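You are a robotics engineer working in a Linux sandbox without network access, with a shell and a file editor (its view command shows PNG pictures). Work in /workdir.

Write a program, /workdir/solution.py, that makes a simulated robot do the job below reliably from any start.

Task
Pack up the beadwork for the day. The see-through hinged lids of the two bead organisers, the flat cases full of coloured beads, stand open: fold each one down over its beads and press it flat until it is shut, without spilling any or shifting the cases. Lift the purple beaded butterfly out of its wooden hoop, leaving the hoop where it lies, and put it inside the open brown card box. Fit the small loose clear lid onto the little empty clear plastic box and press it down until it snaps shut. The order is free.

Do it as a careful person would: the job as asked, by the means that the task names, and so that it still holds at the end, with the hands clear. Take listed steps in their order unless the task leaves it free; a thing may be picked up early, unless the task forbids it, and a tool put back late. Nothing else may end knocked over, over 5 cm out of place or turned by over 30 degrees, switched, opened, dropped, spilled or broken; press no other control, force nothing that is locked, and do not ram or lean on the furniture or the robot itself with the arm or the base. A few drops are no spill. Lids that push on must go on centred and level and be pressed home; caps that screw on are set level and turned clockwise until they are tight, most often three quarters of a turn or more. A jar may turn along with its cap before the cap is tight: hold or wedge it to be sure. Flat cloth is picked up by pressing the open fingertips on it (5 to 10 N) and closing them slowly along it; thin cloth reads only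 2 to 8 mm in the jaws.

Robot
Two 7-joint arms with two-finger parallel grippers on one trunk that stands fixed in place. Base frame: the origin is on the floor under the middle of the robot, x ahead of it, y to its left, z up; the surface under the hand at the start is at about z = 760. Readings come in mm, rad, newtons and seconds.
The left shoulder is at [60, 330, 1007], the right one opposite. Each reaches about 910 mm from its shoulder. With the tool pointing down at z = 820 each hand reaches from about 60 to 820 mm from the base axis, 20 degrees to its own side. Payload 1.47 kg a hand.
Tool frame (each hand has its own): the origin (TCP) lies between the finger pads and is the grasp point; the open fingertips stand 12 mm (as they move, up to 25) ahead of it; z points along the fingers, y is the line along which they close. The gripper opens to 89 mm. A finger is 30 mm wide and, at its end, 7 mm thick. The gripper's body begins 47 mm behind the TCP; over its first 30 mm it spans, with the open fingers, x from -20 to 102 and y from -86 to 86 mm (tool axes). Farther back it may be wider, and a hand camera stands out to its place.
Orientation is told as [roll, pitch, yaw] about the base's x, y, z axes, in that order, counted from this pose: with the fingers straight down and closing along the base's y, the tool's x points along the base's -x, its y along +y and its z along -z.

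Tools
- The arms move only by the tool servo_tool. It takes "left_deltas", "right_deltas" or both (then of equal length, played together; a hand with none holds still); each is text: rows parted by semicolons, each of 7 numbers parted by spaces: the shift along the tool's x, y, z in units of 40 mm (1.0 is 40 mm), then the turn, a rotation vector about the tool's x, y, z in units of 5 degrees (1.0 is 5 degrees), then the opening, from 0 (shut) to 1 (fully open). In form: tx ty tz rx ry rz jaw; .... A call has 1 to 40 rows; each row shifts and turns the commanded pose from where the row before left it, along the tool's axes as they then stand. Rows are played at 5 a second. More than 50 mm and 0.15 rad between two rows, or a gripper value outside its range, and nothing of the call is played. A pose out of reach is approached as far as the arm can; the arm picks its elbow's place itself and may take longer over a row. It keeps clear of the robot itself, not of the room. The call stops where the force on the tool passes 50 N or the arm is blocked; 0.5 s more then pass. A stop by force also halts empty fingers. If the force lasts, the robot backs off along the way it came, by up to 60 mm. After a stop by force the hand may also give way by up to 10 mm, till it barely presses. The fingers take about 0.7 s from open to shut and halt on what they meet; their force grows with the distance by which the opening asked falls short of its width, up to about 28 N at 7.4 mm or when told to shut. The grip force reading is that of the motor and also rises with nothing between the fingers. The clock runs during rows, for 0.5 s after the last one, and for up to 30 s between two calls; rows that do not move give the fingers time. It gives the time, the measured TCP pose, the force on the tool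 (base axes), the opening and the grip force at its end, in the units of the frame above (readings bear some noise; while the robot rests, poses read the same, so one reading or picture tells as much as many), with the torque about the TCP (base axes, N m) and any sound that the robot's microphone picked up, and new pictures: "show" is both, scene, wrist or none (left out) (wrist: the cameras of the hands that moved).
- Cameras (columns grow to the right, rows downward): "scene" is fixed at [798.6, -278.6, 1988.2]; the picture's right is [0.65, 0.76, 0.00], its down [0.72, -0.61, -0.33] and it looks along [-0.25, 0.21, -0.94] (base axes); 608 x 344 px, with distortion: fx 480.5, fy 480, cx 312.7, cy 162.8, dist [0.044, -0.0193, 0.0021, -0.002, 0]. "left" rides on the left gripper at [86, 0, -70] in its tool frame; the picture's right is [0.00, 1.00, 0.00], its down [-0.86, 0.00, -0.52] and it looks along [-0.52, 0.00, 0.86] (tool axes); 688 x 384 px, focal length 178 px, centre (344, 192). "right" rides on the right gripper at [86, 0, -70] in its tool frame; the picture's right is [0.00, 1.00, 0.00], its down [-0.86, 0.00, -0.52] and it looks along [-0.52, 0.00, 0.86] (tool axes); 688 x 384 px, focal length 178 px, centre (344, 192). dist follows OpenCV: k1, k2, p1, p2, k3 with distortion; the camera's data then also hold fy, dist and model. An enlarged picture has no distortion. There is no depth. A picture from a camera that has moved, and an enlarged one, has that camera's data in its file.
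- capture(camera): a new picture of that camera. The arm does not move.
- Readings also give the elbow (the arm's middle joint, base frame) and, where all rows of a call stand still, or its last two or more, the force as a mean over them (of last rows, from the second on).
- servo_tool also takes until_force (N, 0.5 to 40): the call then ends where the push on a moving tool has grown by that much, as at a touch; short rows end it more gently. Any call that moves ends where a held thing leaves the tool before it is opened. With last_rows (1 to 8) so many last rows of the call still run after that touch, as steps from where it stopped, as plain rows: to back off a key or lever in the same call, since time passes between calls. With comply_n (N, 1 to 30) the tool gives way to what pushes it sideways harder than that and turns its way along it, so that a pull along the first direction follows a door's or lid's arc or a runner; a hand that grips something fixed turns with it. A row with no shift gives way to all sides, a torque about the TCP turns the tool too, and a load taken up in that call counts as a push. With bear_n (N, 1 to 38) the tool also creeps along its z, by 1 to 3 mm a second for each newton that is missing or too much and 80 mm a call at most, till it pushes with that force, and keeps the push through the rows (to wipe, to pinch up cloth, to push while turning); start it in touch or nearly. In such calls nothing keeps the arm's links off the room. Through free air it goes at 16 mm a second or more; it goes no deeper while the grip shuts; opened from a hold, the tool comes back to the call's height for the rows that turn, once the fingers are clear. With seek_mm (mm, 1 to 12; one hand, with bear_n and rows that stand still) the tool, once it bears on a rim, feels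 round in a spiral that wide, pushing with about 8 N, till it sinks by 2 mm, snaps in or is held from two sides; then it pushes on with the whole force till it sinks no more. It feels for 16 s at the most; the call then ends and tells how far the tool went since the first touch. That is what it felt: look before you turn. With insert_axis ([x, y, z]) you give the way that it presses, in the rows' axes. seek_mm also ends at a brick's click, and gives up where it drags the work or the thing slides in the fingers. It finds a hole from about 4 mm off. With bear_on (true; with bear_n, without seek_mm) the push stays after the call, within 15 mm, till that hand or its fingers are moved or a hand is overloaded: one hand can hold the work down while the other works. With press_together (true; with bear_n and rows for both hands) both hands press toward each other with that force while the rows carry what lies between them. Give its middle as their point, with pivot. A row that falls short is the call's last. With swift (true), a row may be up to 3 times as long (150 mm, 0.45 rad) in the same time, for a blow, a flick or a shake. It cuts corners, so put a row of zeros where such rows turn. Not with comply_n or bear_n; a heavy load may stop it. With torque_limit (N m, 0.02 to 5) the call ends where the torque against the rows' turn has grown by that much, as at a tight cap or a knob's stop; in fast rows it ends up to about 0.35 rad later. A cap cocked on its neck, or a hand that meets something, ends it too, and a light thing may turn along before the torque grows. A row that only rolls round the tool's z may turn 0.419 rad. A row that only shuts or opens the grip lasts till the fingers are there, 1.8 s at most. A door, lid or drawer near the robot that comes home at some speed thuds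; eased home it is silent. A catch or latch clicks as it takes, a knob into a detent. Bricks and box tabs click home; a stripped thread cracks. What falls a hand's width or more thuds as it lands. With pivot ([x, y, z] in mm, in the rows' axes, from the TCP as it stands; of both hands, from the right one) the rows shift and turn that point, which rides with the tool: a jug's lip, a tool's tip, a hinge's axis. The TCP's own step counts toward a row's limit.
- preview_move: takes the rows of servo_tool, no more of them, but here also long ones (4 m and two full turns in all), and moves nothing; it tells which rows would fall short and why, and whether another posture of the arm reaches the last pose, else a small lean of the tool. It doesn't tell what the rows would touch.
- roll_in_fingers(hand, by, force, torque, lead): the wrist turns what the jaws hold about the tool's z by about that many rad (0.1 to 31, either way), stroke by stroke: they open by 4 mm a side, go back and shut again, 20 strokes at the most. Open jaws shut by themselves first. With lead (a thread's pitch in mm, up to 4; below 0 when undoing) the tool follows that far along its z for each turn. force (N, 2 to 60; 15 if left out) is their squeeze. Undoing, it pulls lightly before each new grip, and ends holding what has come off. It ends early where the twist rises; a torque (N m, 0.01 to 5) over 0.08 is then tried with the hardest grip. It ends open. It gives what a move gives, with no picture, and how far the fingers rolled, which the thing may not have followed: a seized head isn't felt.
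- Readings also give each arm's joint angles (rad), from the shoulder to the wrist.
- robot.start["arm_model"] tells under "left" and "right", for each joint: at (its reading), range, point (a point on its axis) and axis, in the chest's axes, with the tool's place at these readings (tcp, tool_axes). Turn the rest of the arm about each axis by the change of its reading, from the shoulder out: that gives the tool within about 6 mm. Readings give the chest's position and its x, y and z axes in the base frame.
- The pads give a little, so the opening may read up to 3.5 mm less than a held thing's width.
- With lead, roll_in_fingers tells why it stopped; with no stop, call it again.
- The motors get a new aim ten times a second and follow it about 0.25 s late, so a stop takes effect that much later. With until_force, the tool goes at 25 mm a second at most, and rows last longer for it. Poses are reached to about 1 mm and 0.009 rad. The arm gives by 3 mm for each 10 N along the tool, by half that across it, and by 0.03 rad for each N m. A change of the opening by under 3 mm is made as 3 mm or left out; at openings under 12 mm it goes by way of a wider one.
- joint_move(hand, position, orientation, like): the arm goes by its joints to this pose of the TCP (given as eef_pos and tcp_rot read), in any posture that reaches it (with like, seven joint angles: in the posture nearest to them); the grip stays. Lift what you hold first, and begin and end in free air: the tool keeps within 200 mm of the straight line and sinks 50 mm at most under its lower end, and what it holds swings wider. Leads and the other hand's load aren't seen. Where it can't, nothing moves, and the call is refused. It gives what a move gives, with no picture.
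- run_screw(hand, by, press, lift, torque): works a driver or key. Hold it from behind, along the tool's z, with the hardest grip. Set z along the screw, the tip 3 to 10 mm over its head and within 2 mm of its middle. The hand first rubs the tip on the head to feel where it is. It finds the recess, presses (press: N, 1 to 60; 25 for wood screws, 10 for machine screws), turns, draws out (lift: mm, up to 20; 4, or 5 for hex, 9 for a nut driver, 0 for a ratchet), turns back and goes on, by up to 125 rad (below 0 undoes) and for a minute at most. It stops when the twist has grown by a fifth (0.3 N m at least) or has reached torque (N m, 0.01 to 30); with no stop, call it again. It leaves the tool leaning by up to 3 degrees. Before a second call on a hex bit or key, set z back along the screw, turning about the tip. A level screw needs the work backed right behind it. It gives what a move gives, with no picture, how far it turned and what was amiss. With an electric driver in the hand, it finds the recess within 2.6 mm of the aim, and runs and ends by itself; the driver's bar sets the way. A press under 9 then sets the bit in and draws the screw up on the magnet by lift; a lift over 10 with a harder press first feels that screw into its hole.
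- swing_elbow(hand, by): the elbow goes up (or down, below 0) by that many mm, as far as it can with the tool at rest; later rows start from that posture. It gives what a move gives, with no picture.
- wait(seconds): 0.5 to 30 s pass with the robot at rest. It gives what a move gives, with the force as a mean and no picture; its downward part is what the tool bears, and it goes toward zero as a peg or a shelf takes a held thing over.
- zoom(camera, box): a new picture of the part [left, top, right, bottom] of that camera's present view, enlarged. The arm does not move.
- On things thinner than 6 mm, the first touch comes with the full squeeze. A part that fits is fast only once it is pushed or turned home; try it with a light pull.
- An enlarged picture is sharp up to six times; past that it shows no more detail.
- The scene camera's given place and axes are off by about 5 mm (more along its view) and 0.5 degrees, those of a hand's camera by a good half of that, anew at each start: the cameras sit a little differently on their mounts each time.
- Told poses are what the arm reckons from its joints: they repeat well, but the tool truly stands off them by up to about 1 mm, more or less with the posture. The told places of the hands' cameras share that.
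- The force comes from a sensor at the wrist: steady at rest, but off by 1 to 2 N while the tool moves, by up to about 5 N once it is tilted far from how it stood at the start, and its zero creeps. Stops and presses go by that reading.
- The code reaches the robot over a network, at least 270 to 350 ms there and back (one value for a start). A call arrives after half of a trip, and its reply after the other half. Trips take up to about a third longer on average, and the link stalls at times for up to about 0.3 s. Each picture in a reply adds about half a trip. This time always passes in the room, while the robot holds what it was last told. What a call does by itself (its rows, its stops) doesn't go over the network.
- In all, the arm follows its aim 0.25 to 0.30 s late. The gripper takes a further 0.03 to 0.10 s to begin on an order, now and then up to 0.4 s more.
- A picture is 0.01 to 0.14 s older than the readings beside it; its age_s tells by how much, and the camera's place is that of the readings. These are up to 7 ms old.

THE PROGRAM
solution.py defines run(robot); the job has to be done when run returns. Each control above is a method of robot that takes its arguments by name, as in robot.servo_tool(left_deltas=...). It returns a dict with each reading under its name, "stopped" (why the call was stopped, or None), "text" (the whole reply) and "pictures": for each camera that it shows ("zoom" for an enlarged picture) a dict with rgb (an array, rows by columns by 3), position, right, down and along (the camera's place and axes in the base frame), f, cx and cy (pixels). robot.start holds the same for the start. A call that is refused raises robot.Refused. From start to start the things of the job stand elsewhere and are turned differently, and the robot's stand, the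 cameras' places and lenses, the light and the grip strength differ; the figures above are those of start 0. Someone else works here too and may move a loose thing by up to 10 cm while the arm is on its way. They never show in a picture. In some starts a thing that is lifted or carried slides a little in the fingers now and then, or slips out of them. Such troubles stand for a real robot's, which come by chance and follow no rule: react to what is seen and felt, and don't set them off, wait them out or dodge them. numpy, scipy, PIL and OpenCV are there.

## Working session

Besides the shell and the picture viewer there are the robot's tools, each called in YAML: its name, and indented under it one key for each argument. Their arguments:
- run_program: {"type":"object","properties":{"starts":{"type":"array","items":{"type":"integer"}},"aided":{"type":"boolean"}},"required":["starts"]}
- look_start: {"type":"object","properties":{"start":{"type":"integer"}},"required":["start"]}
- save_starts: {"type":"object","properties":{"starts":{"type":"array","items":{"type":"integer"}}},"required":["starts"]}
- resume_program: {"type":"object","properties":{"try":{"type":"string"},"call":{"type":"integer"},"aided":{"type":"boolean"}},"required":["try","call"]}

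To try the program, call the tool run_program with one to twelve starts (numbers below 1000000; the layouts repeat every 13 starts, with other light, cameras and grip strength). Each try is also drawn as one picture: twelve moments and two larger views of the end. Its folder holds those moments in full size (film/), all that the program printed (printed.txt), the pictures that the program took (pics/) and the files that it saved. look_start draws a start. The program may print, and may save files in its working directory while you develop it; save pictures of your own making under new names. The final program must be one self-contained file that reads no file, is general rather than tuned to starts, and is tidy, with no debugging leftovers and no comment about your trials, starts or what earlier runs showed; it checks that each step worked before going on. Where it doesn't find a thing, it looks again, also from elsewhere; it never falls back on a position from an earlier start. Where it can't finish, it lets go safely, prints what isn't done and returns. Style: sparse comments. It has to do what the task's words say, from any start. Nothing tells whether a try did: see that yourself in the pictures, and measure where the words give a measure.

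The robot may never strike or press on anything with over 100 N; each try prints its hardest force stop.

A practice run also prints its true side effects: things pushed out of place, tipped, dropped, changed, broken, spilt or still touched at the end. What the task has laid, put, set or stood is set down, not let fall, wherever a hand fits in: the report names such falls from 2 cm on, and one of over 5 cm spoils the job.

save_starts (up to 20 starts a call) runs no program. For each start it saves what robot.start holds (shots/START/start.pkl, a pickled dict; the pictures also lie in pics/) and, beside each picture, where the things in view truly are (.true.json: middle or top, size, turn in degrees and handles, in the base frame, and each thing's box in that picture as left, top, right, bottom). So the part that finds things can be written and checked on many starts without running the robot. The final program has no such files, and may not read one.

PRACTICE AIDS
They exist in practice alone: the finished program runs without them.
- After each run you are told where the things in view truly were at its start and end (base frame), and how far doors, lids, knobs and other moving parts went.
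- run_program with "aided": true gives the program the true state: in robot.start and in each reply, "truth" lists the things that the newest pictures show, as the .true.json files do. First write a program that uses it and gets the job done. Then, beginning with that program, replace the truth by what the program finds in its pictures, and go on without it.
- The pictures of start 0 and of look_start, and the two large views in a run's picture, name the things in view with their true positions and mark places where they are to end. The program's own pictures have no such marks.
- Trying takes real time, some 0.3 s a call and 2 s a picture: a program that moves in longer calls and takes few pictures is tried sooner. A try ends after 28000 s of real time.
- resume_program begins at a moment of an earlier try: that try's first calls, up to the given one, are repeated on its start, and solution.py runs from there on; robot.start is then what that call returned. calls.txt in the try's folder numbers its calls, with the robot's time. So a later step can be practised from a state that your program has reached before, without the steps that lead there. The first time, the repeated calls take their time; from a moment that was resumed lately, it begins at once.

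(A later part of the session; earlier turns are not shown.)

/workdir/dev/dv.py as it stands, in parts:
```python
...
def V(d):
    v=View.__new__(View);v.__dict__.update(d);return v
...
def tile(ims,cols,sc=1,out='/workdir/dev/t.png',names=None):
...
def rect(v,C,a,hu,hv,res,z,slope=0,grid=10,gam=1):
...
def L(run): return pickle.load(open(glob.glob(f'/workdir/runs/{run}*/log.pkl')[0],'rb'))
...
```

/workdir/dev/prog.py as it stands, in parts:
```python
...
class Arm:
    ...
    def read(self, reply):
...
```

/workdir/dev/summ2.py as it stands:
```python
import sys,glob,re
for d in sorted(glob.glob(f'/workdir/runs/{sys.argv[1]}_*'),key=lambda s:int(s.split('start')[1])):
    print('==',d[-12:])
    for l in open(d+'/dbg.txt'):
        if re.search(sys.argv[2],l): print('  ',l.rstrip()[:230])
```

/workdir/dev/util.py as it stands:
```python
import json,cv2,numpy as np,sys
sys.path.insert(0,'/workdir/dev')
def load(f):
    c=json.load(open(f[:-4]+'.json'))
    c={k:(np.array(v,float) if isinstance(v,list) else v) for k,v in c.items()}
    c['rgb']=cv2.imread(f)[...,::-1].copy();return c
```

```bash
cd /workdir && python3 dev/summ2.py 035 'DROP |FAILED|clear|gripped|hook|in hand' | cut -c1-150
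```

```text
== 035_start110
   4 gripped 43.30 20.70 [ 429.9 -160.5  784.4]
   6 lid in hand [  0.    0.   19.4 180.    0.    0. ] 1.00
   6 DROP 2 0.15 [328.2  -3.9 824. ] 33.50
   7 FAILED the small lid slipped out
   9 clear sees [-16.5 -29.5 -12.6] 58.36 0.97 [-16.5  57.4 -12.6] 90.14 0.17
   9 gripped 43.70 19.70 [317.8 -17.7 786.5]
   9 clear [317.8 -17.7 786.5] 43.70
   12 gripped 43.30 20.80 [ 444.9 -152.1  787.4]
   14 lid in hand [  1.2   0.1  19.4 180.    0.    0. ] 0.41
   14 DROP 2 0.08 [328.   -5.6 825.7] 33.50
   15 FAILED the small lid slipped out
   17 clear sees [-16.8 -34.5 -12.6] 64.06 0.97 [-16.5  58.2 -12.6] 89.99 0.16
   17 gripped 43.30 20.10 [320.8 -18.5 786.7]
   17 clear [320.8 -18.5 786.7] 43.30
   21 gripped 43.30 18.70 [ 379.9 -136.5  784.5]
   23 lid in hand [ -1.1   0.1  19.4 180.   -0.    0.1] 1.00
   23 DROP 2 0.22 [329.4   3.3 824.1] 34.30
   24 FAILED the small lid slipped out
   26 clear sees [-15.7 -31.9 -12.6] 64.74 0.86 [-15.7  57.4 -12.6] 90.62 0.18
   26 gripped 43.30 19.80 [320.9 -19.2 785.9]
   26 clear [320.9 -19.2 785.9] 43.30
   29 gripped 43.70 18.30 [ 445.8 -153.1  787.2]
   29 DROP 1 0.93 [324.6 -11.  828.4] 33.50
   30 FAILED the small lid slipped out
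   32 clear sees [  8.9 -60.9 -12.6] 67.53 1.06
   32 gripped 43.30 18.20 [352.5 -32.3 785.2]
   32 clear [352.5 -32.3 785.2] 43.30
   35 gripped 43.30 20.70 [ 428.9 -160.3  784.3]
   37 lid in hand [  -0.1   -0.1   19.4 -180.     0.    -0. ] 1.00
   37 DROP 2 0.15 [328.2  -0.1 824.7] 34.30
   38 FAILED the small lid slipped out
   40 clear sees [-17.5 -31.6 -12.6] 60.97 0.81 [-15.8  57.6 -12.6] 89.04 0.18
   40 gripped 43.70 19.80 [318.2 -17.5 786.2]
   40 clear [318.2 -17.5 786.2] 43.70
   43 gripped 43.30 20.70 [ 444.4 -153.7  787.4]
   45 lid in hand [  2.6   0.3  19.4 180.    0.    0.1] 0.59
   45 DROP 2 0.50 [333.9  13.7 819.3] 34.30
   46 FAILED the small lid slipped out
   48 clear sees [-15.  -27.6 -12.6] 62.47 0.96 [-16.3  57.7 -12.6] 89.15 0.17
   48 gripped 42.90 17.50 [318.8 -16.1 786.5]
   48 clear [318.8 -16.1 786.5] 42.90
   51 gripped 43.30 19.00 [ 456.2 -150.7  787.4]
   51 DROP 1 0.80 [338.9 -23.5 828.5] 33.90
   52 FAILED the small lid slipped out
   54 clear sees [ 12.4 -57.4 -12.6] 58.28 1.07
   54 gripped 43.70 19.60 [355.8 -28.3 786.1]
   54 clear [355.8 -28.3 786.1] 43.70
   57 gripped 43.30 19.00 [ 428.9 -160.7  784.3]
   59 lid in hand [ -0.9   0.   19.4 180.   -0.    0.1] 1.00
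   59 hook 2.03 seated 0.30 [345.2  27.2 802.3] [-0.3, -0.2, 0.2]
   61 lid in hand [ -0.8   0.   19.4 180.    0.    0.1] 1.00
   61 hook 2.02 seated 0.39 [341.5  30.4 802.4] [-0.3, -0.1, 0.9]
   63 lid in hand [ -0.9   0.1  19.4 180.    0.    0.1] 1.00
   63 hook 2.21 seated 0.20 [342.   25.7 802.2] [-0.2, -0.2, 1.0]
   65 lid in hand [ -1.2  -0.   19.4 180.    0.    0.1] 1.00
   65 hook 2.00 seated 0.10 [341.4  25.9 802.1] [-0.4, -0.1, 1.1]
   65 FAILED the small lid does not snap on
   68 gripped 43.30 20.70 [ 428.8 -160.5  784.8]
   70 lid in hand [  -0.5   -0.1   19.4 -180.    -0.    -0.2] 1.00
   70 hook 1.98 seated 0.40 [341.7  19.5 802.4] [-0.5, 0.1, 1.0]
   72 lid in hand [  -0.6   -0.2   19.4 -179.9    0.    -0.3] 1.00
   72 hook 4.54 seated 2.70 [338.8  22.6 804.7] [-0.2, 0.2, 0.8]
   74 lid in hand [   1.5   -0.2   19.4 -180.     0.    -0.2] 0.95
   74 hook 4.36 seated 2.68 [339.1  14.9 804.7] [-0.1, 0.1, 1.1]
   76 lid in hand [   1.4   -0.2   19.4 -180.     0.    -0.2] 0.95
   76 hook 4.23 seated 2.47 [336.8  16.8 804.5] [-0.2, -0.2, 0.5]
   76 FAILED the small lid slipped out
   78 clear sees
   78 gripped 43.30 18.60 [338.5  15.5 791.5]
   78 clear [338.5  15.5 791.5] 43.30
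   81 gripped 43.30 20.30 [ 431.  -160.   784.1]
   83 lid in hand [  -0.7   -0.1   19.4 -180.    -0.    -0. ] 1.00
   83 hook 2.00 seated 0.30 [338.9  11.8 802.3] [-0.3, -0.1, 0.7]
   85 lid in hand [  -0.8   -0.    19.4 -180.    -0.    -0. ] 1.00
   85 hook 2.03 seated 0.20 [336.3  15.4 802.2] [0.1, 0.0, 0.9]
   87 lid in hand [  -0.9   -0.    19.4 -180.    -0.    -0.1] 1.00
   87 hook 1.70 seated 0.10 [338.4  10.3 802.1] [-0.4, 0.2, 1.5]
   89 lid in hand [  -0.9   -0.1   19.4 -180.    -0.    -0. ] 1.00
   89 hook 1.62 seated 0.09 [334.8  13.8 802.1] [-0.2, 0.0, 1.3]
   89 FAILED the small lid does not snap on
   92 gripped 43.30 20.80 [ 429.6 -160.2  784.2]
   94 lid in hand [  -1.2   -0.1   19.4 -180.    -0.    -0.1] 1.00
   94 hook 1.92 seated 0.10 [335.5   9.6 802.1] [-0.4, 0.2, 0.7]
   96 lid in hand [  -1.2   -0.1   19.4 -180.    -0.    -0.2] 1.00
   96 hook 2.21 seated 0.30 [333.5  11.7 802.3] [-0.3, -0.1, 1.0]
   98 lid in hand [  -1.2   -0.1   19.4 -180.     0.    -0.3] 1.00
   98 hook 2.01 seated 0.41 [334.5   5.5 802.4] [-0.2, 0.0, 1.5]
   100 lid in hand [  -1.3   -0.1   19.4 -180.     0.    -0.3] 1.00
   100 hook 1.90 seated 0.29 [332.6   7.4 802.3] [-0.3, 0.2, 1.4]
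   100 FAILED the small lid does not snap on
   103 gripped 43.30 20.70 [ 429.7 -161.5  784.3]
   105 lid in hand [ -0.8   0.1  19.4 180.    0.    0. ] 1.00
   105 hook 1.92 seated 0.40 [333.    3.2 802.4] [-0.2, 0.0, 1.0]
   107 lid in hand [ -0.7   0.   19.4 180.    0.    0. ] 1.00
   107 hook 2.03 seated 0.19 [330.9   7.  802.2] [-0.1, -0.2, 1.5]
   109 lid in hand [ -0.8   0.   19.4 180.    0.    0. ] 1.00
   109 hook 2.11 seated 0.20 [331.6   2.  802.2] [-0.1, 0.1, 1.5]
   111 lid in hand [ -0.9   0.   19.4 180.    0.    0. ] 1.00
   111 hook 2.21 seated 0.30 [329.1   5.7 802.3] [-0.3, -0.1, 1.2]
   111 FAILED the small lid does not snap on
== 035_start111
   3 gripped 43.10 26.70 [ 430.2 -109.9  783.9]
   5 lid in hand [ -0.7   0.1  19.4 180.    0.    0.2] 0.97
   5 DROP 2 0.15 [ 311.6 -230.6  824.3] 34.40
   6 FAILED the small lid slipped out
   8 clear sees [-31.5  -4.4 -12.6] 5.32 0.83
   8 gripped 45.60 27.80 [ 293.2 -230.5  786.8]
   8 clear [ 293.2 -230.5  786.8] 45.60
   11 gripped 43.10 27.70 [448.8 -98.9 786.9]
   13 lid in hand [  0.4   0.1  19.4 180.    0.   -0. ] 0.35
   13 DROP 2 0.08 [ 309.  -228.2  826.7] 34.40
   14 FAILED the small lid slipped out
   16 clear sees [-30.5  -2.5 -12.6] -0.00 0.93
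   16 gripped 43.10 24.60 [ 295.2 -227.8  786.4]
   16 clear [ 295.2 -227.8  786.4] 43.10
   19 gripped 43.10 26.80 [448.2 -99.2 787.8]
   21 lid in hand [  1.4   0.   19.4 180.    0.    0. ] 0.32
   21 DROP 2 0.22 [ 303.4 -229.4  827.6] 32.50
   22 FAILED the small lid slipped out
   24 clear sees [-44.8   2.7 -12.6] 98.64 0.70
   24 gripped 43.70 26.60 [ 294.8 -224.1  786.4]
   24 clear [ 294.8 -224.1  786.4] 43.70
   27 gripped 43.10 26.60 [ 440.  -102.8  786.7]
   27 DROP 1 0.93 [ 303.2 -232.   828.3] 33.50
   28 FAILED the small lid slipped out
   30 clear sees [-30.7  -6.8 -12.6] 14.32 0.64
   30 gripped 48.40 26.50 [ 296.5 -239.3  786.7]
   30 clear [ 296.5 -239.3  786.7] 48.40
   63 FAILED the small lid is not to be seen
== 035_start112
   3 gripped 43.20 22.90 [ 429.7 -109.9  783.9]
   5 lid in hand [ -0.5   0.1  19.4 180.    0.   -0. ] 1.00
   5 DROP 2 0.15 [221.5 -46.6 825.2] 33.60
   6 FAILED the small lid slipped out
   8 clear sees [-22.6 -24.5 -12.6] 42.99 0.89 [-31.4  55.7 -12.6] 90.41 0.18
   8 gripped 45.60 22.90 [210.5 -60.4 786.2]
   8 clear [210.5 -60.4 786.2] 45.60
   11 gripped 43.20 23.10 [ 446.5 -101.7  786.9]
   13 lid in hand [ -0.    0.2  19.4 180.   -0.   -0. ] 0.35
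   13 DROP 2 0.08 [220.  -49.8 826.4] 33.60
   14 FAILED the small lid slipped out
   16 clear sees [-36.9  -7.  -12.6] 78.67 0.66
   16 gripped 55.20 23.20 [195.3 -27.3 785.5]
   16 clear [195.3 -27.3 785.5] 55.20
   19 gripped 43.20 19.50 [ 442.5 -101.   787. ]
   21 lid in hand [   1.2   -0.1   19.4 -180.     0.    -0.1] 0.49
   21 DROP 2 0.22 [225.6 -44.2 823.1] 33.60
   22 FAILED the small lid slipped out
   24 clear sees [-19.7 -26.8 -12.6] 57.30 0.70 [-33.4 -50.  -12.6] 98.00 0.27
   24 gripped 49.60 23.30 [217.  -65.8 786.6]
   24 clear [217.  -65.8 786.6] 49.60
   27 gripped 34.40 0.70 [ 448.  -100.6  790.5]
   27 FAILED the fingers missed the small lid
   30 gripped 43.20 22.20 [446.1 -99.7 787.9]
   30 DROP 1 0.93 [214.7 -53.9 829. ] 33.60
   31 FAILED the small lid slipped out
   33 clear sees [-17.8 -24.5 -12.6] 61.39 0.66 [-32.4 -50.8 -12.6] 96.91 0.25
   33 gripped 51.10 22.80 [218.4 -62.9 786. ]
   33 clear [218.4 -62.9 786. ] 51.10
   36 gripped 43.20 19.60 [ 447.4 -101.5  786.9]
   38 lid in hand [  1.5   0.1  19.4 180.    0.    0. ] 0.46
   38 DROP 2 0.15 [217.3 -39.7 825.6] 33.60
   39 FAILED the small lid slipped out
   41 clear sees [-28.5  61.3 -12.6] 89.90 0.19
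   41 gripped 43.20 19.50 [228.2 -31.5 790.8]
   41 clear [228.2 -31.5 790.8] 43.20
   44 gripped 43.20 21.80 [ 422.8 -115.2  784.4]
   46 lid in hand [ -0.8   0.   19.4 180.    0.    0.1] 1.00
   46 DROP 2 0.50 [228.8 -27.9 820.5] 33.60
   47 FAILED the small lid slipped out
   49 clear sees [-23.7 -25.6 -12.6] 50.65 0.93 [-28.3  58.6 -12.6] 90.68 0.18
   49 gripped 43.60 19.50 [208.6 -56.6 786.2]
   49 clear [208.6 -56.6 786.2] 43.60
   52 gripped 43.20 22.10 [ 444.8 -100.6  787.3]
   52 DROP 1 0.80 [247.4 -46.8 827.6] 33.60
   53 FAILED the small lid slipped out
   55 clear sees [  9.3 -31.5 -12.6] 32.15 0.65
   55 gripped 53.50 22.90 [262.3 -65.4 786.5]
   55 clear [262.3 -65.4 786.5] 53.50
   59 FAILED the small lid is no longer where it was
   63 FAILED the small lid is no longer where it was
   67 FAILED the small lid is no longer where it was
   71 FAILED the small lid is no longer where it was
```

```bash
cd /workdir/dev && python3 - <<'EOF'
from dv import *
a=L('035_start110');b=L('035_start111');c=L('035_start112')
tile([a[i]['rgb'] for i in (34,52,56,59)]+[b[i]['rgb'] for i in (28,31,32,33)]+[c[i]['rgb'] for i in (55,57,58,59)],4,.7)
EOF
sed -n '/^30 clear /,+14p' ../runs/035_start111/dbg.txt; sed -n '/^55 clear /,+14p' ../runs/035_start112/dbg.txt;  sed -n '/^54 clear /,+12p' ../runs/035_start110/dbg.txt
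```

```text
30 clear sees [-30.7  -6.8 -12.6] 14.32 0.64
30 gripped 48.40 26.50 [ 296.5 -239.3  786.7]
30 clear [ 296.5 -239.3  786.7] 48.40
30 STOP right stopped in row 5 (right hand): the held thing left the tool; the commanded pose is now the measured one [ 298.  -238.7  840. ] []
31 sight small box [ 348.1 -224.6  777.6] 3.94 1.38
31 genuine small box [ 347.8 -224.7  777.6   -0.    -0.     4.2] 1.00 opacity 0.73
32 sight small lid [444.3 -86.2 765. ] 88.56 0.11
33 sight small lid [498.7 -78.  765. ] 90.00 0.76
33 sight small lid [498.7  -2.7 765. ] 89.93 0.74
33 sight small lid [ 484.1 -178.3  765. ] 88.35 0.63
33 candidates small lid [775.9  45.7] 0.78 [809.4  99.9] 0.78 [ 907.3 -432. ] 0.77 [498.6  47.8] 0.73
34 sight small lid [759.2  48.3 765. ] 162.47 0.71
35 sight small lid [759.   48.7 765. ] 162.88 0.72
35 sight small lid [734.3  83.  765. ] 88.37 0.63
35 sight small lid [800.4   0.9 765. ] 6.55 0.59
55 clear sees [  9.3 -31.5 -12.6] 32.15 0.65
55 gripped 53.50 22.90 [262.3 -65.4 786.5]
55 clear [262.3 -65.4 786.5] 53.50
56 sight small box [242.9 -17.1 777.6] 40.11 1.41
56 genuine small box [243.1 -17.9 777.6   0.   -0.   39.9] 1.00 opacity 0.80
57 sight small lid [445.8 -99.6 765. ] 117.82 1.14
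57 genuine small lid [446.7 -99.7 765.   -0.    0.  118.3] 0.84 opacity 0.48
58 sight small lid [445.3 -99.3 765. ] 118.05 1.13
58 genuine small lid [ 446.8 -100.7  765.    -0.     0.   118.8] 0.53 opacity 0.50
59 sight small lid [445.5 -99.4 765. ] 118.24 1.09
59 genuine small lid [ 446.5 -100.1  765.    -0.    -0.   118.6] 0.49 opacity 0.50
59 sight small lid [497.5  22.9 765. ] 89.40 0.75
59 sight small lid [497.2 -52.1 765. ] 90.00 0.74
59 FAILED the small lid is no longer where it was
60 sight small box [243.2 -17.  777.6] 39.83 1.42
54 clear sees [ 12.4 -57.4 -12.6] 58.28 1.07
54 gripped 43.70 19.60 [355.8 -28.3 786.1]
54 clear [355.8 -28.3 786.1] 43.70
55 sight small box [343.9  28.6 777.6] 64.57 1.48
55 genuine small box [343.3  29.2 777.6  -0.    0.   64.5] 1.00 opacity 0.82
56 sight small lid [ 428.8 -159.9  765. ] 24.49 1.26
56 genuine small lid [ 429.  -159.9  765.     0.    -0.    24.4] 1.00 opacity 0.48
57 sight small lid [ 428.8 -160.5  765. ] 24.70 1.23
57 genuine small lid [ 428.8 -160.4  765.     0.    -0.    24.2] 1.00 opacity 0.50
57 table [ 428.9 -160.8  782.1]
57 gripped 43.30 19.00 [ 428.9 -160.7  784.3]
57 carry [ 428.7 -160.9  828.5] 43.30 18.90
57 carry [323.8 -10.3 828.2] 43.30 18.40
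```

View /workdir/dev/t.png

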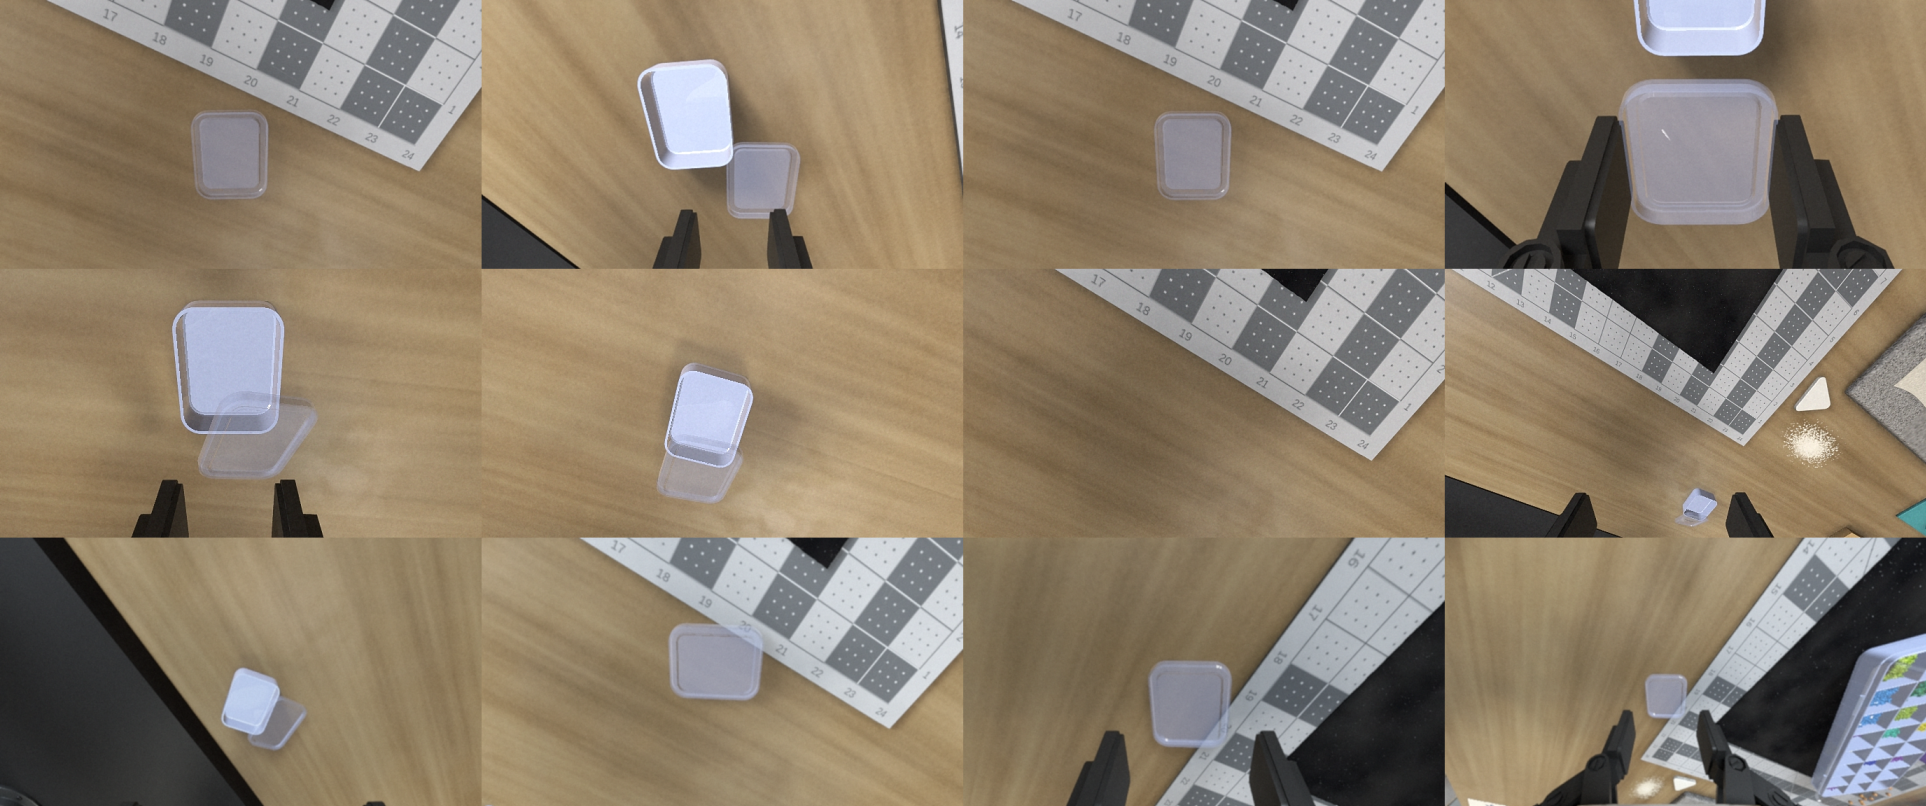

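```bash
cd /workdir/dev && python3 - <<'EOF'
from dv import *
a=L('035_start110')
def crop(i,c,ang):
    return rect(V(a[i]),c,ang,36,36,0.15,765,grid=0)
tile([crop(34,(429,-160),0.42),crop(56,(429,-160),0.42),a[37]['rgb'],a[59]['rgb']],2,1)
EOF
cd ..; python3 - <<'EOF'
import glob,re,collections
rows=[]
for f in glob.glob('/workdir/runs/0[23]*/dbg.txt'):
    Ls=open(f).read().split('\n')
    for a,b in zip(Ls,Ls[1:]):
        if 'genuine' in b and 'sight' in a:
            m=re.search(r'\] ([\d.]+) opacity',b)
            if m and float(m.group(1))<0.72: rows.append((f.split('/')[3],a[:70],m.group(1)))
for r in sorted(rows): print(r)
EOF
```

```text
('024_start5', '22 sight small box [379.2 171.5 777.6] 138.93 1.11', '0.59')
('024_start5', '23 sight small box [379.3 171.6 777.6] 138.68 1.10', '0.59')
('026_start5', '22 sight small box [378.6 171.3 777.6] 138.64 1.18', '0.67')
('026_start5', '24 sight small box [379.1 171.4 777.6] 138.67 1.00', '0.50')
('026_start5', '25 sight small box [379.2 171.5 777.6] 138.67 0.99', '0.50')
('028_start108', '27 sight small box [ 251.1 -147.1  777.6] -0.90 1.33', '0.68')
('028_start108', '36 sight small lid [ 252.1 -150.9  765. ] 87.64 1.17', '0.62')
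('028_start108', '37 sight small lid [ 252.5 -153.   765. ] 87.28 1.14', '0.41')
('028_start108', '62 sight small lid [ 252.5 -149.9  765. ] 87.85 1.12', '0.62')
('028_start108', '63 sight small lid [ 252.5 -157.5  765. ] -2.46 1.18', '0.71')
('033_start111', '178 sight small lid [ 412.3 -116.2  765. ] 114.93 0.90', '0.65')
('033_start111', '184 sight small lid [ 410.4 -129.8  765. ] 96.57 0.90', '0.69')
('033_start111', '185 sight small lid [ 410.9 -131.6  765. ] 95.09 0.99', '0.59')
('033_start111', '186 sight small lid [ 410.8 -131.9  765. ] 96.67 0.97', '0.29')
('033_start111', '82 sight small box [ 449.1 -101.1  777.6] 30.73 0.95', '0.46')
('034_start110', '104 sight small lid [344.1  10.3 765. ] 69.66 1.03', '0.41')
('034_start110', '105 sight small lid [343.8  10.6 765. ] 70.58 1.01', '0.50')
('034_start110', '11 sight small lid [344.2  12.5 765. ] 71.31 0.99', '0.58')
('034_start110', '12 sight small lid [344.2  12.1 765. ] 71.37 0.94', '0.29')
('034_start110', '123 sight small lid [344.   12.4 765. ] 71.38 0.99', '0.55')
('034_start110', '124 sight small lid [344.   12.5 765. ] 71.35 0.94', '0.50')
('034_start110', '132 sight small lid [343.4  11.  765. ] 70.94 1.02', '0.50')
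('034_start110', '133 sight small lid [343.3  11.2 765. ] 71.14 0.99', '0.28')
('034_start110', '151 sight small lid [344.1  12.2 765. ] 71.53 0.98', '0.59')
('034_start110', '152 sight small lid [344.1  12.1 765. ] 71.43 0.95', '0.41')
('034_start110', '152 sight small lid [344.1  12.2 765. ] 71.57 0.95', '0.38')
('034_start110', '160 sight small lid [344.1  10.2 765. ] 70.39 0.99', '0.56')
('034_start110', '161 sight small lid [344.   10.1 765. ] 69.86 0.97', '0.44')
('034_start110', '179 sight small lid [344.   12.5 765. ] 71.32 0.99', '0.59')
('034_start110', '180 sight small lid [344.   12.4 765. ] 71.13 0.94', '0.46')
('034_start110', '188 sight small lid [343.7  10.1 765. ] 70.11 1.00', '0.51')
('034_start110', '189 sight small lid [343.6  10.2 765. ] 69.99 0.96', '0.49')
('034_start110', '20 sight small lid [343.6  10.3 765. ] 69.84 1.02', '0.55')
('034_start110', '207 sight small lid [344.1  12.1 765. ] 71.48 1.00', '0.60')
('034_start110', '208 sight small lid [344.2   9.8 765. ] 69.69 0.99', '0.49')
('034_start110', '209 sight small lid [343.8  10.1 765. ] 70.71 0.96', '0.33')
('034_start110', '21 sight small lid [343.6  10.1 765. ] 69.07 0.99', '0.41')
('034_start110', '217 sight small lid [343.7  10.4 765. ] 71.28 1.01', '0.55')
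('034_start110', '218 sight small lid [343.7  10.2 765. ] 69.67 0.98', '0.46')
('034_start110', '39 sight small lid [344.2  12.3 765. ] 71.65 0.98', '0.51')
('034_start110', '40 sight small lid [344.2  12.1 765. ] 71.56 0.95', '0.44')
('034_start110', '48 sight small lid [343.5  10.5 765. ] 70.12 1.03', '0.50')
('034_start110', '49 sight small lid [343.5  10.4 765. ] 69.72 1.00', '0.49')
('034_start110', '67 sight small lid [344.   12.3 765. ] 71.36 0.99', '0.55')
('034_start110', '68 sight small lid [344.1  12.4 765. ] 71.55 0.95', '0.21')
('034_start110', '76 sight small lid [343.6  10.6 765. ] 70.20 1.03', '0.55')
('034_start110', '77 sight small lid [343.5  10.5 765. ] 70.45 1.01', '0.27')
('034_start110', '95 sight small lid [343.9  12.5 765. ] 71.26 0.99', '0.55')
('034_start110', '96 sight small lid [343.8  12.3 765. ] 70.92 0.95', '0.40')
('034_start111', '26 sight small box [445.3 -96.8 777.6] 32.86 1.00', '0.47')
('034_start112', '101 sight small lid [248.2  -2.  765. ] 176.77 0.99', '0.33')
('034_start112', '102 sight small lid [248.2  -2.  765. ] 178.08 0.93', '0.05')
('034_start112', '106 sight small lid [248.4  -2.5 765. ] 176.51 0.99', '0.33')
('034_start112', '107 sight small lid [248.1  -3.3 765. ] 176.87 0.94', '0.01')
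('034_start112', '127 sight small lid [248.2  -0.5 765. ] -3.46 0.96', '0.28')
('034_start112', '128 sight small lid [248.1  -0.5 765. ] 176.49 0.90', '0.00')
('034_start112', '133 sight small lid [248.5  -1.7 765. ] 177.05 0.99', '0.26')
('034_start112', '134 sight small lid [248.4  -2.2 765. ] 177.71 0.94', '0.01')
('034_start112', '136 sight small lid [248.5  -3.4 765. ] 176.53 1.00', '0.35')
('034_start112', '137 sight small lid [248.5  -3.5 765. ] 176.69 0.95', '0.01')
('034_start112', '33 sight small lid [245.2 -34.2 765. ] -2.83 0.90', '0.62')
('034_start112', '39 sight small lid [248.6  -0.5 765. ] -3.01 0.91', '0.41')
('034_start112', '48 sight small lid [248.3  -1.8 765. ] 177.35 0.95', '0.32')
('034_start112', '67 sight small lid [248.8  -0.5 765. ] -3.18 0.96', '0.32')
('034_start112', '71 sight small lid [248.5  -1.7 765. ] 176.95 0.99', '0.36')
('034_start112', '72 sight small lid [248.4  -1.7 765. ] 177.06 0.95', '0.03')
('034_start112', '76 sight small lid [248.5  -2.8 765. ] 176.32 0.99', '0.33')
('034_start112', '77 sight small lid [248.4  -3.  765. ] 176.79 0.95', '0.03')
('034_start112', '97 sight small lid [248.7  -0.6 765. ] -3.11 0.95', '0.26')
('035_start110', '77 sight small box [338.9  14.7 777.6] 63.57 1.34', '0.71')
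('035_start111', '84 sight small lid [ 316.3 -229.2  765. ] 6.71 0.93', '0.55')
('035_start111', '85 sight small lid [ 316.3 -229.2  765. ] 6.65 0.91', '0.28')
('035_start112', '58 sight small lid [445.3 -99.3 765. ] 118.05 1.13', '0.53')
('035_start112', '59 sight small lid [445.5 -99.4 765. ] 118.24 1.09', '0.49')
('035_start112', '62 sight small lid [445.5 -99.2 765. ] 118.73 1.13', '0.57')
('035_start112', '63 sight small lid [445.6 -99.2 765. ] 118.59 1.09', '0.52')
('035_start112', '66 sight small lid [445.7 -99.2 765. ] 118.66 1.13', '0.56')
('035_start112', '67 sight small lid [445.9 -99.4 765. ] 118.33 1.11', '0.55')
('035_start112', '70 sight small lid [445.3 -99.2 765. ] 118.10 1.14', '0.56')
('035_start112', '71 sight small lid [445.7 -99.2 765. ] 118.35 1.10', '0.50')
```

View /workdir/dev/t.png

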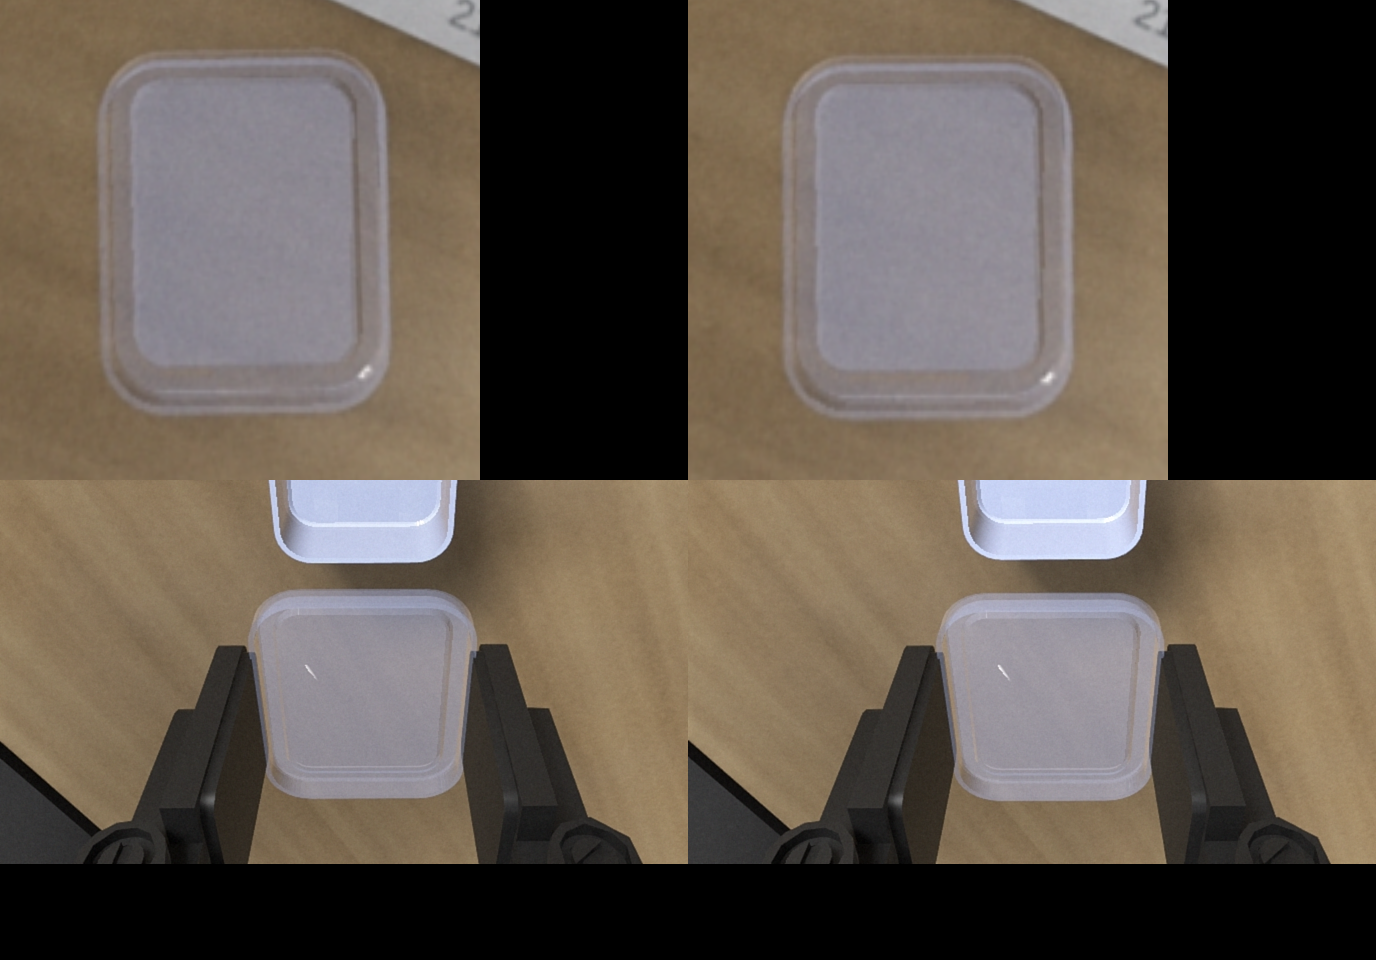

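```bash
cd /workdir/dev && grep "genuine small lid\|in hand" ../runs/035_start110/dbg.txt | head -20; grep -h "hook" ../runs/028*/dbg.txt; python3 - <<'EOF'
from dv import *
a=L('035_start110')
def crop(i,c,ang):
    return rect(V(a[i]),c,ang,36,36,0.19,765,grid=0)
tile([crop(3,(430,-160),0.0),a[6]['rgb'],a[14]['rgb'],a[23]['rgb'],a[37]['rgb'],a[45]['rgb']],3,1)
EOF
```

```text
3 genuine small lid [ 431.2 -159.8  765.    -0.    -0.    90. ] 0.99 opacity 0.46
4 genuine small lid [ 430.2 -159.8  765.     0.    -0.    90. ] 0.97 opacity 0.51
6 lid in hand [  0.    0.   19.4 180.    0.    0. ] 1.00
11 genuine small lid [ 445.3 -151.1  765.    -0.    -0.    24.6] 0.92 opacity 0.43
12 genuine small lid [ 444.7 -151.8  765.    -0.    -0.    24.3] 0.80 opacity 0.42
14 lid in hand [  1.2   0.1  19.4 180.    0.    0. ] 0.41
19 genuine small lid [ 379.8 -135.8  765.     0.     0.  -136.4] 1.00 opacity 0.50
20 genuine small lid [ 379.4 -135.7  765.    -0.    -0.    43.5] 0.99 opacity 0.42
21 genuine small lid [ 379.5 -136.2  765.    -0.    -0.    43.5] 1.00 opacity 0.50
23 lid in hand [ -1.1   0.1  19.4 180.   -0.    0.1] 1.00
28 genuine small lid [ 446.2 -151.6  765.    -0.    -0.    25.6] 0.98 opacity 0.42
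29 genuine small lid [ 445.2 -153.3  765.    -0.    -0.    25.5] 0.86 opacity 0.41
34 genuine small lid [ 429.9 -160.2  765.     0.    -0.    25. ] 1.00 opacity 0.48
35 genuine small lid [ 429.5 -160.2  765.    -0.    -0.    24.9] 1.00 opacity 0.49
37 lid in hand [  -0.1   -0.1   19.4 -180.     0.    -0. ] 1.00
42 genuine small lid [ 445.2 -152.   765.    -0.    -0.    26.4] 0.94 opacity 0.41
43 genuine small lid [ 444.1 -153.8  765.    -0.    -0.    26.3] 0.88 opacity 0.44
45 lid in hand [  2.6   0.3  19.4 180.    0.    0.1] 0.59
50 genuine small lid [ 457.1 -148.9  765.    -0.    -0.    24.8] 0.93 opacity 0.39
51 genuine small lid [ 456.2 -150.4  765.    -0.    -0.    24.4] 0.79 opacity 0.42
12 hook -0.66 seated -3.11 [307.3  89.  798.9] [-0.1, 0.0, 1.2]
12 hook -0.27 seated -2.81 [332.7 -69.7 799.2] [-0.4, 0.0, 1.1]
15 hook -0.24 seated -2.31 [ 334.  -182.6  799.7] [-0.2, 0.4, 0.7]
12 hook -0.21 seated -2.71 [344.9  25.  799.3] [0.0, -0.1, 0.5]
12 hook -0.90 seated -2.91 [ 345.2 -228.4  799.1] [0.3, 0.3, 0.1]
16 hook 0.14 seated -2.31 [234.7 -60.4 799.7] [0.0, -0.2, 0.4]
12 hook -0.55 seated -2.70 [379.9 173.8 799.3] [0.2, 0.1, 0.4]
```

View /workdir/dev/t.png

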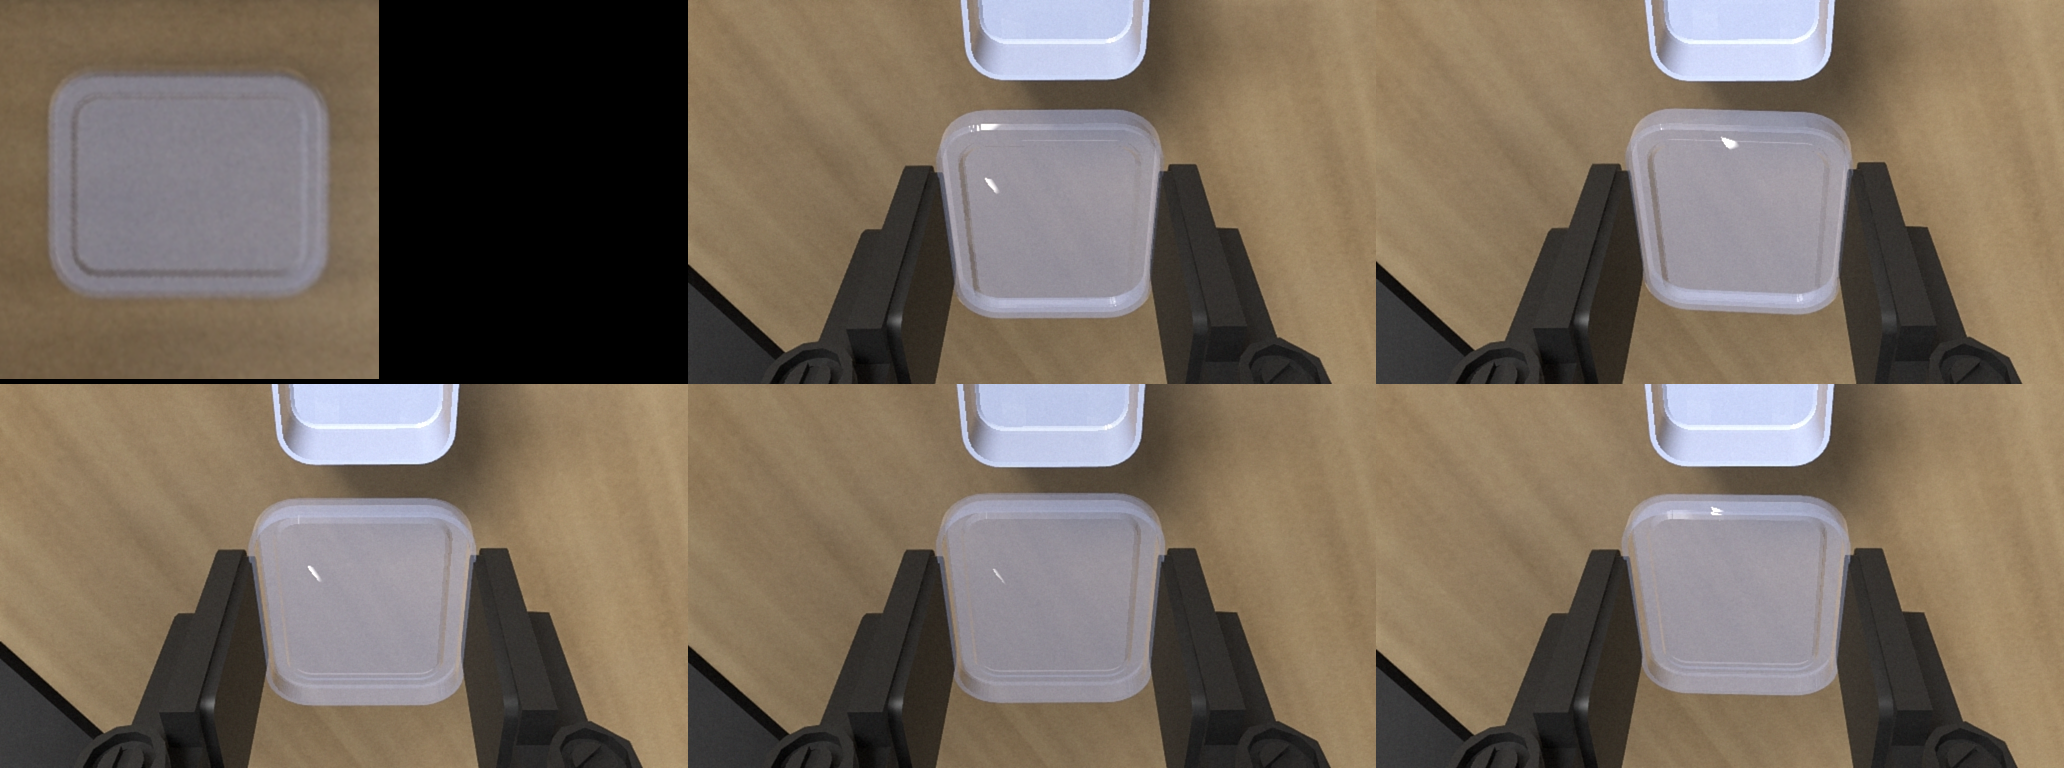

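```bash
cd /workdir && sed -n '/^17 clear sees/,+10p' runs/035_start110/dbg.txt; grep -h "held thing left" runs/0[23]*/dbg.txt | cut -c1-160 | head -30; for d in runs/02[0-9]*; do grep -H "FAILED the small lid slipped" $d/dbg.txt; done 2>/dev/null
```

```text
17 clear sees [-16.8 -34.5 -12.6] 64.06 0.97 [-16.5  58.2 -12.6] 89.99 0.16
17 gripped 43.30 20.10 [320.8 -18.5 786.7]
17 clear [320.8 -18.5 786.7] 43.30
17 STOP right stopped in row 14 (right hand): the held thing left the tool; the commanded pose is now the measured one [ 429.4 -161.3  839.8] []
17 STOP right stopped in row 1 (right hand): the held thing left the tool; the commanded pose is now the measured one [ 429.  -161.3  845.3] []
18 sight small box [343.5  27.7 777.6] 64.65 1.48
18 genuine small box [343.   28.2 777.6  -0.    0.   64.7] 1.00 opacity 0.81
19 sight small lid [ 380.7 -135.8  765. ] 224.12 1.10
19 genuine small lid [ 379.8 -135.8  765.     0.     0.  -136.4] 1.00 opacity 0.50
20 sight small lid [ 379.6 -135.8  765. ] 43.87 1.27
20 genuine small lid [ 379.4 -135.7  765.    -0.    -0.    43.5] 0.99 opacity 0.42
13 STOP left stopped in row 20 (left hand): the held thing left the tool; the commanded pose is now the measured one [465.8  20.9 875.9] []
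27 STOP left stopped in row 7 (left hand): the held thing left the tool; the commanded pose is now the measured one [ 403.1 -217.2  827.9] []
30 STOP left stopped in row 5 (left hand): the held thing left the tool; the commanded pose is now the measured one [ 380.6 -219.7  828.4] []
21 STOP left stopped in row 21 (left hand): the held thing left the tool; the commanded pose is now the measured one [471.5 240.6 878.6] []
25 STOP right stopped in row 1 (right hand): the held thing left the tool; the commanded pose is now the measured one [ 284.2 -146.7  831.6] []
80 STOP left stopped in row 12 (left hand): the held thing left the tool; the commanded pose is now the measured one [ 326.5 -173.4  829.2] []
85 STOP left stopped in row 6 (left hand): the held thing left the tool; the commanded pose is now the measured one [790.2  16.4 879.6] []
90 STOP left stopped in row 31 (left hand): the held thing left the tool; the commanded pose is now the measured one [262.6 150.  880.1] []
10 STOP right stopped in row 5 (right hand): the held thing left the tool; the commanded pose is now the measured one [ 385.6 -131.8  827.9] []
18 STOP left stopped in row 5 (left hand): the held thing left the tool; the commanded pose is now the measured one [791.8  13.3 819.1] []
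19 STOP right stopped in row 14 (right hand): the held thing left the tool; the commanded pose is now the measured one [ 417.9 -121.7  839.2] []
12 STOP right stopped in row 15 (right hand): the held thing left the tool; the commanded pose is now the measured one [ 429.7 -110.3  809.8] []
41 STOP right stopped in row 6 (right hand): the held thing left the tool; the commanded pose is now the measured one [ 418.  -117.6  824.8] []
17 STOP right stopped in row 14 (right hand): the held thing left the tool; the commanded pose is now the measured one [ 429.4 -161.3  839.8] []
17 STOP right stopped in row 1 (right hand): the held thing left the tool; the commanded pose is now the measured one [ 429.  -161.3  845.3] []
76 STOP right stopped in row 5 (right hand): the held thing left the tool; the commanded pose is now the measured one [336.7  16.7 815.2] []
30 STOP right stopped in row 5 (right hand): the held thing left the tool; the commanded pose is now the measured one [ 298.  -238.7  840. ] []
27 STOP right stopped in row 1 (right hand): the held thing left the tool; the commanded pose is now the measured one [ 447.6 -100.6  800.6] []
runs/026_start3/dbg.txt:27 FAILED the small lid slipped out
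runs/026_start3/dbg.txt:30 FAILED the small lid slipped out
runs/028_start108/dbg.txt:25 FAILED the small lid slipped out
runs/028_start108/dbg.txt:80 FAILED the small lid slipped out
runs/028_start113/dbg.txt:10 FAILED the small lid slipped out
```

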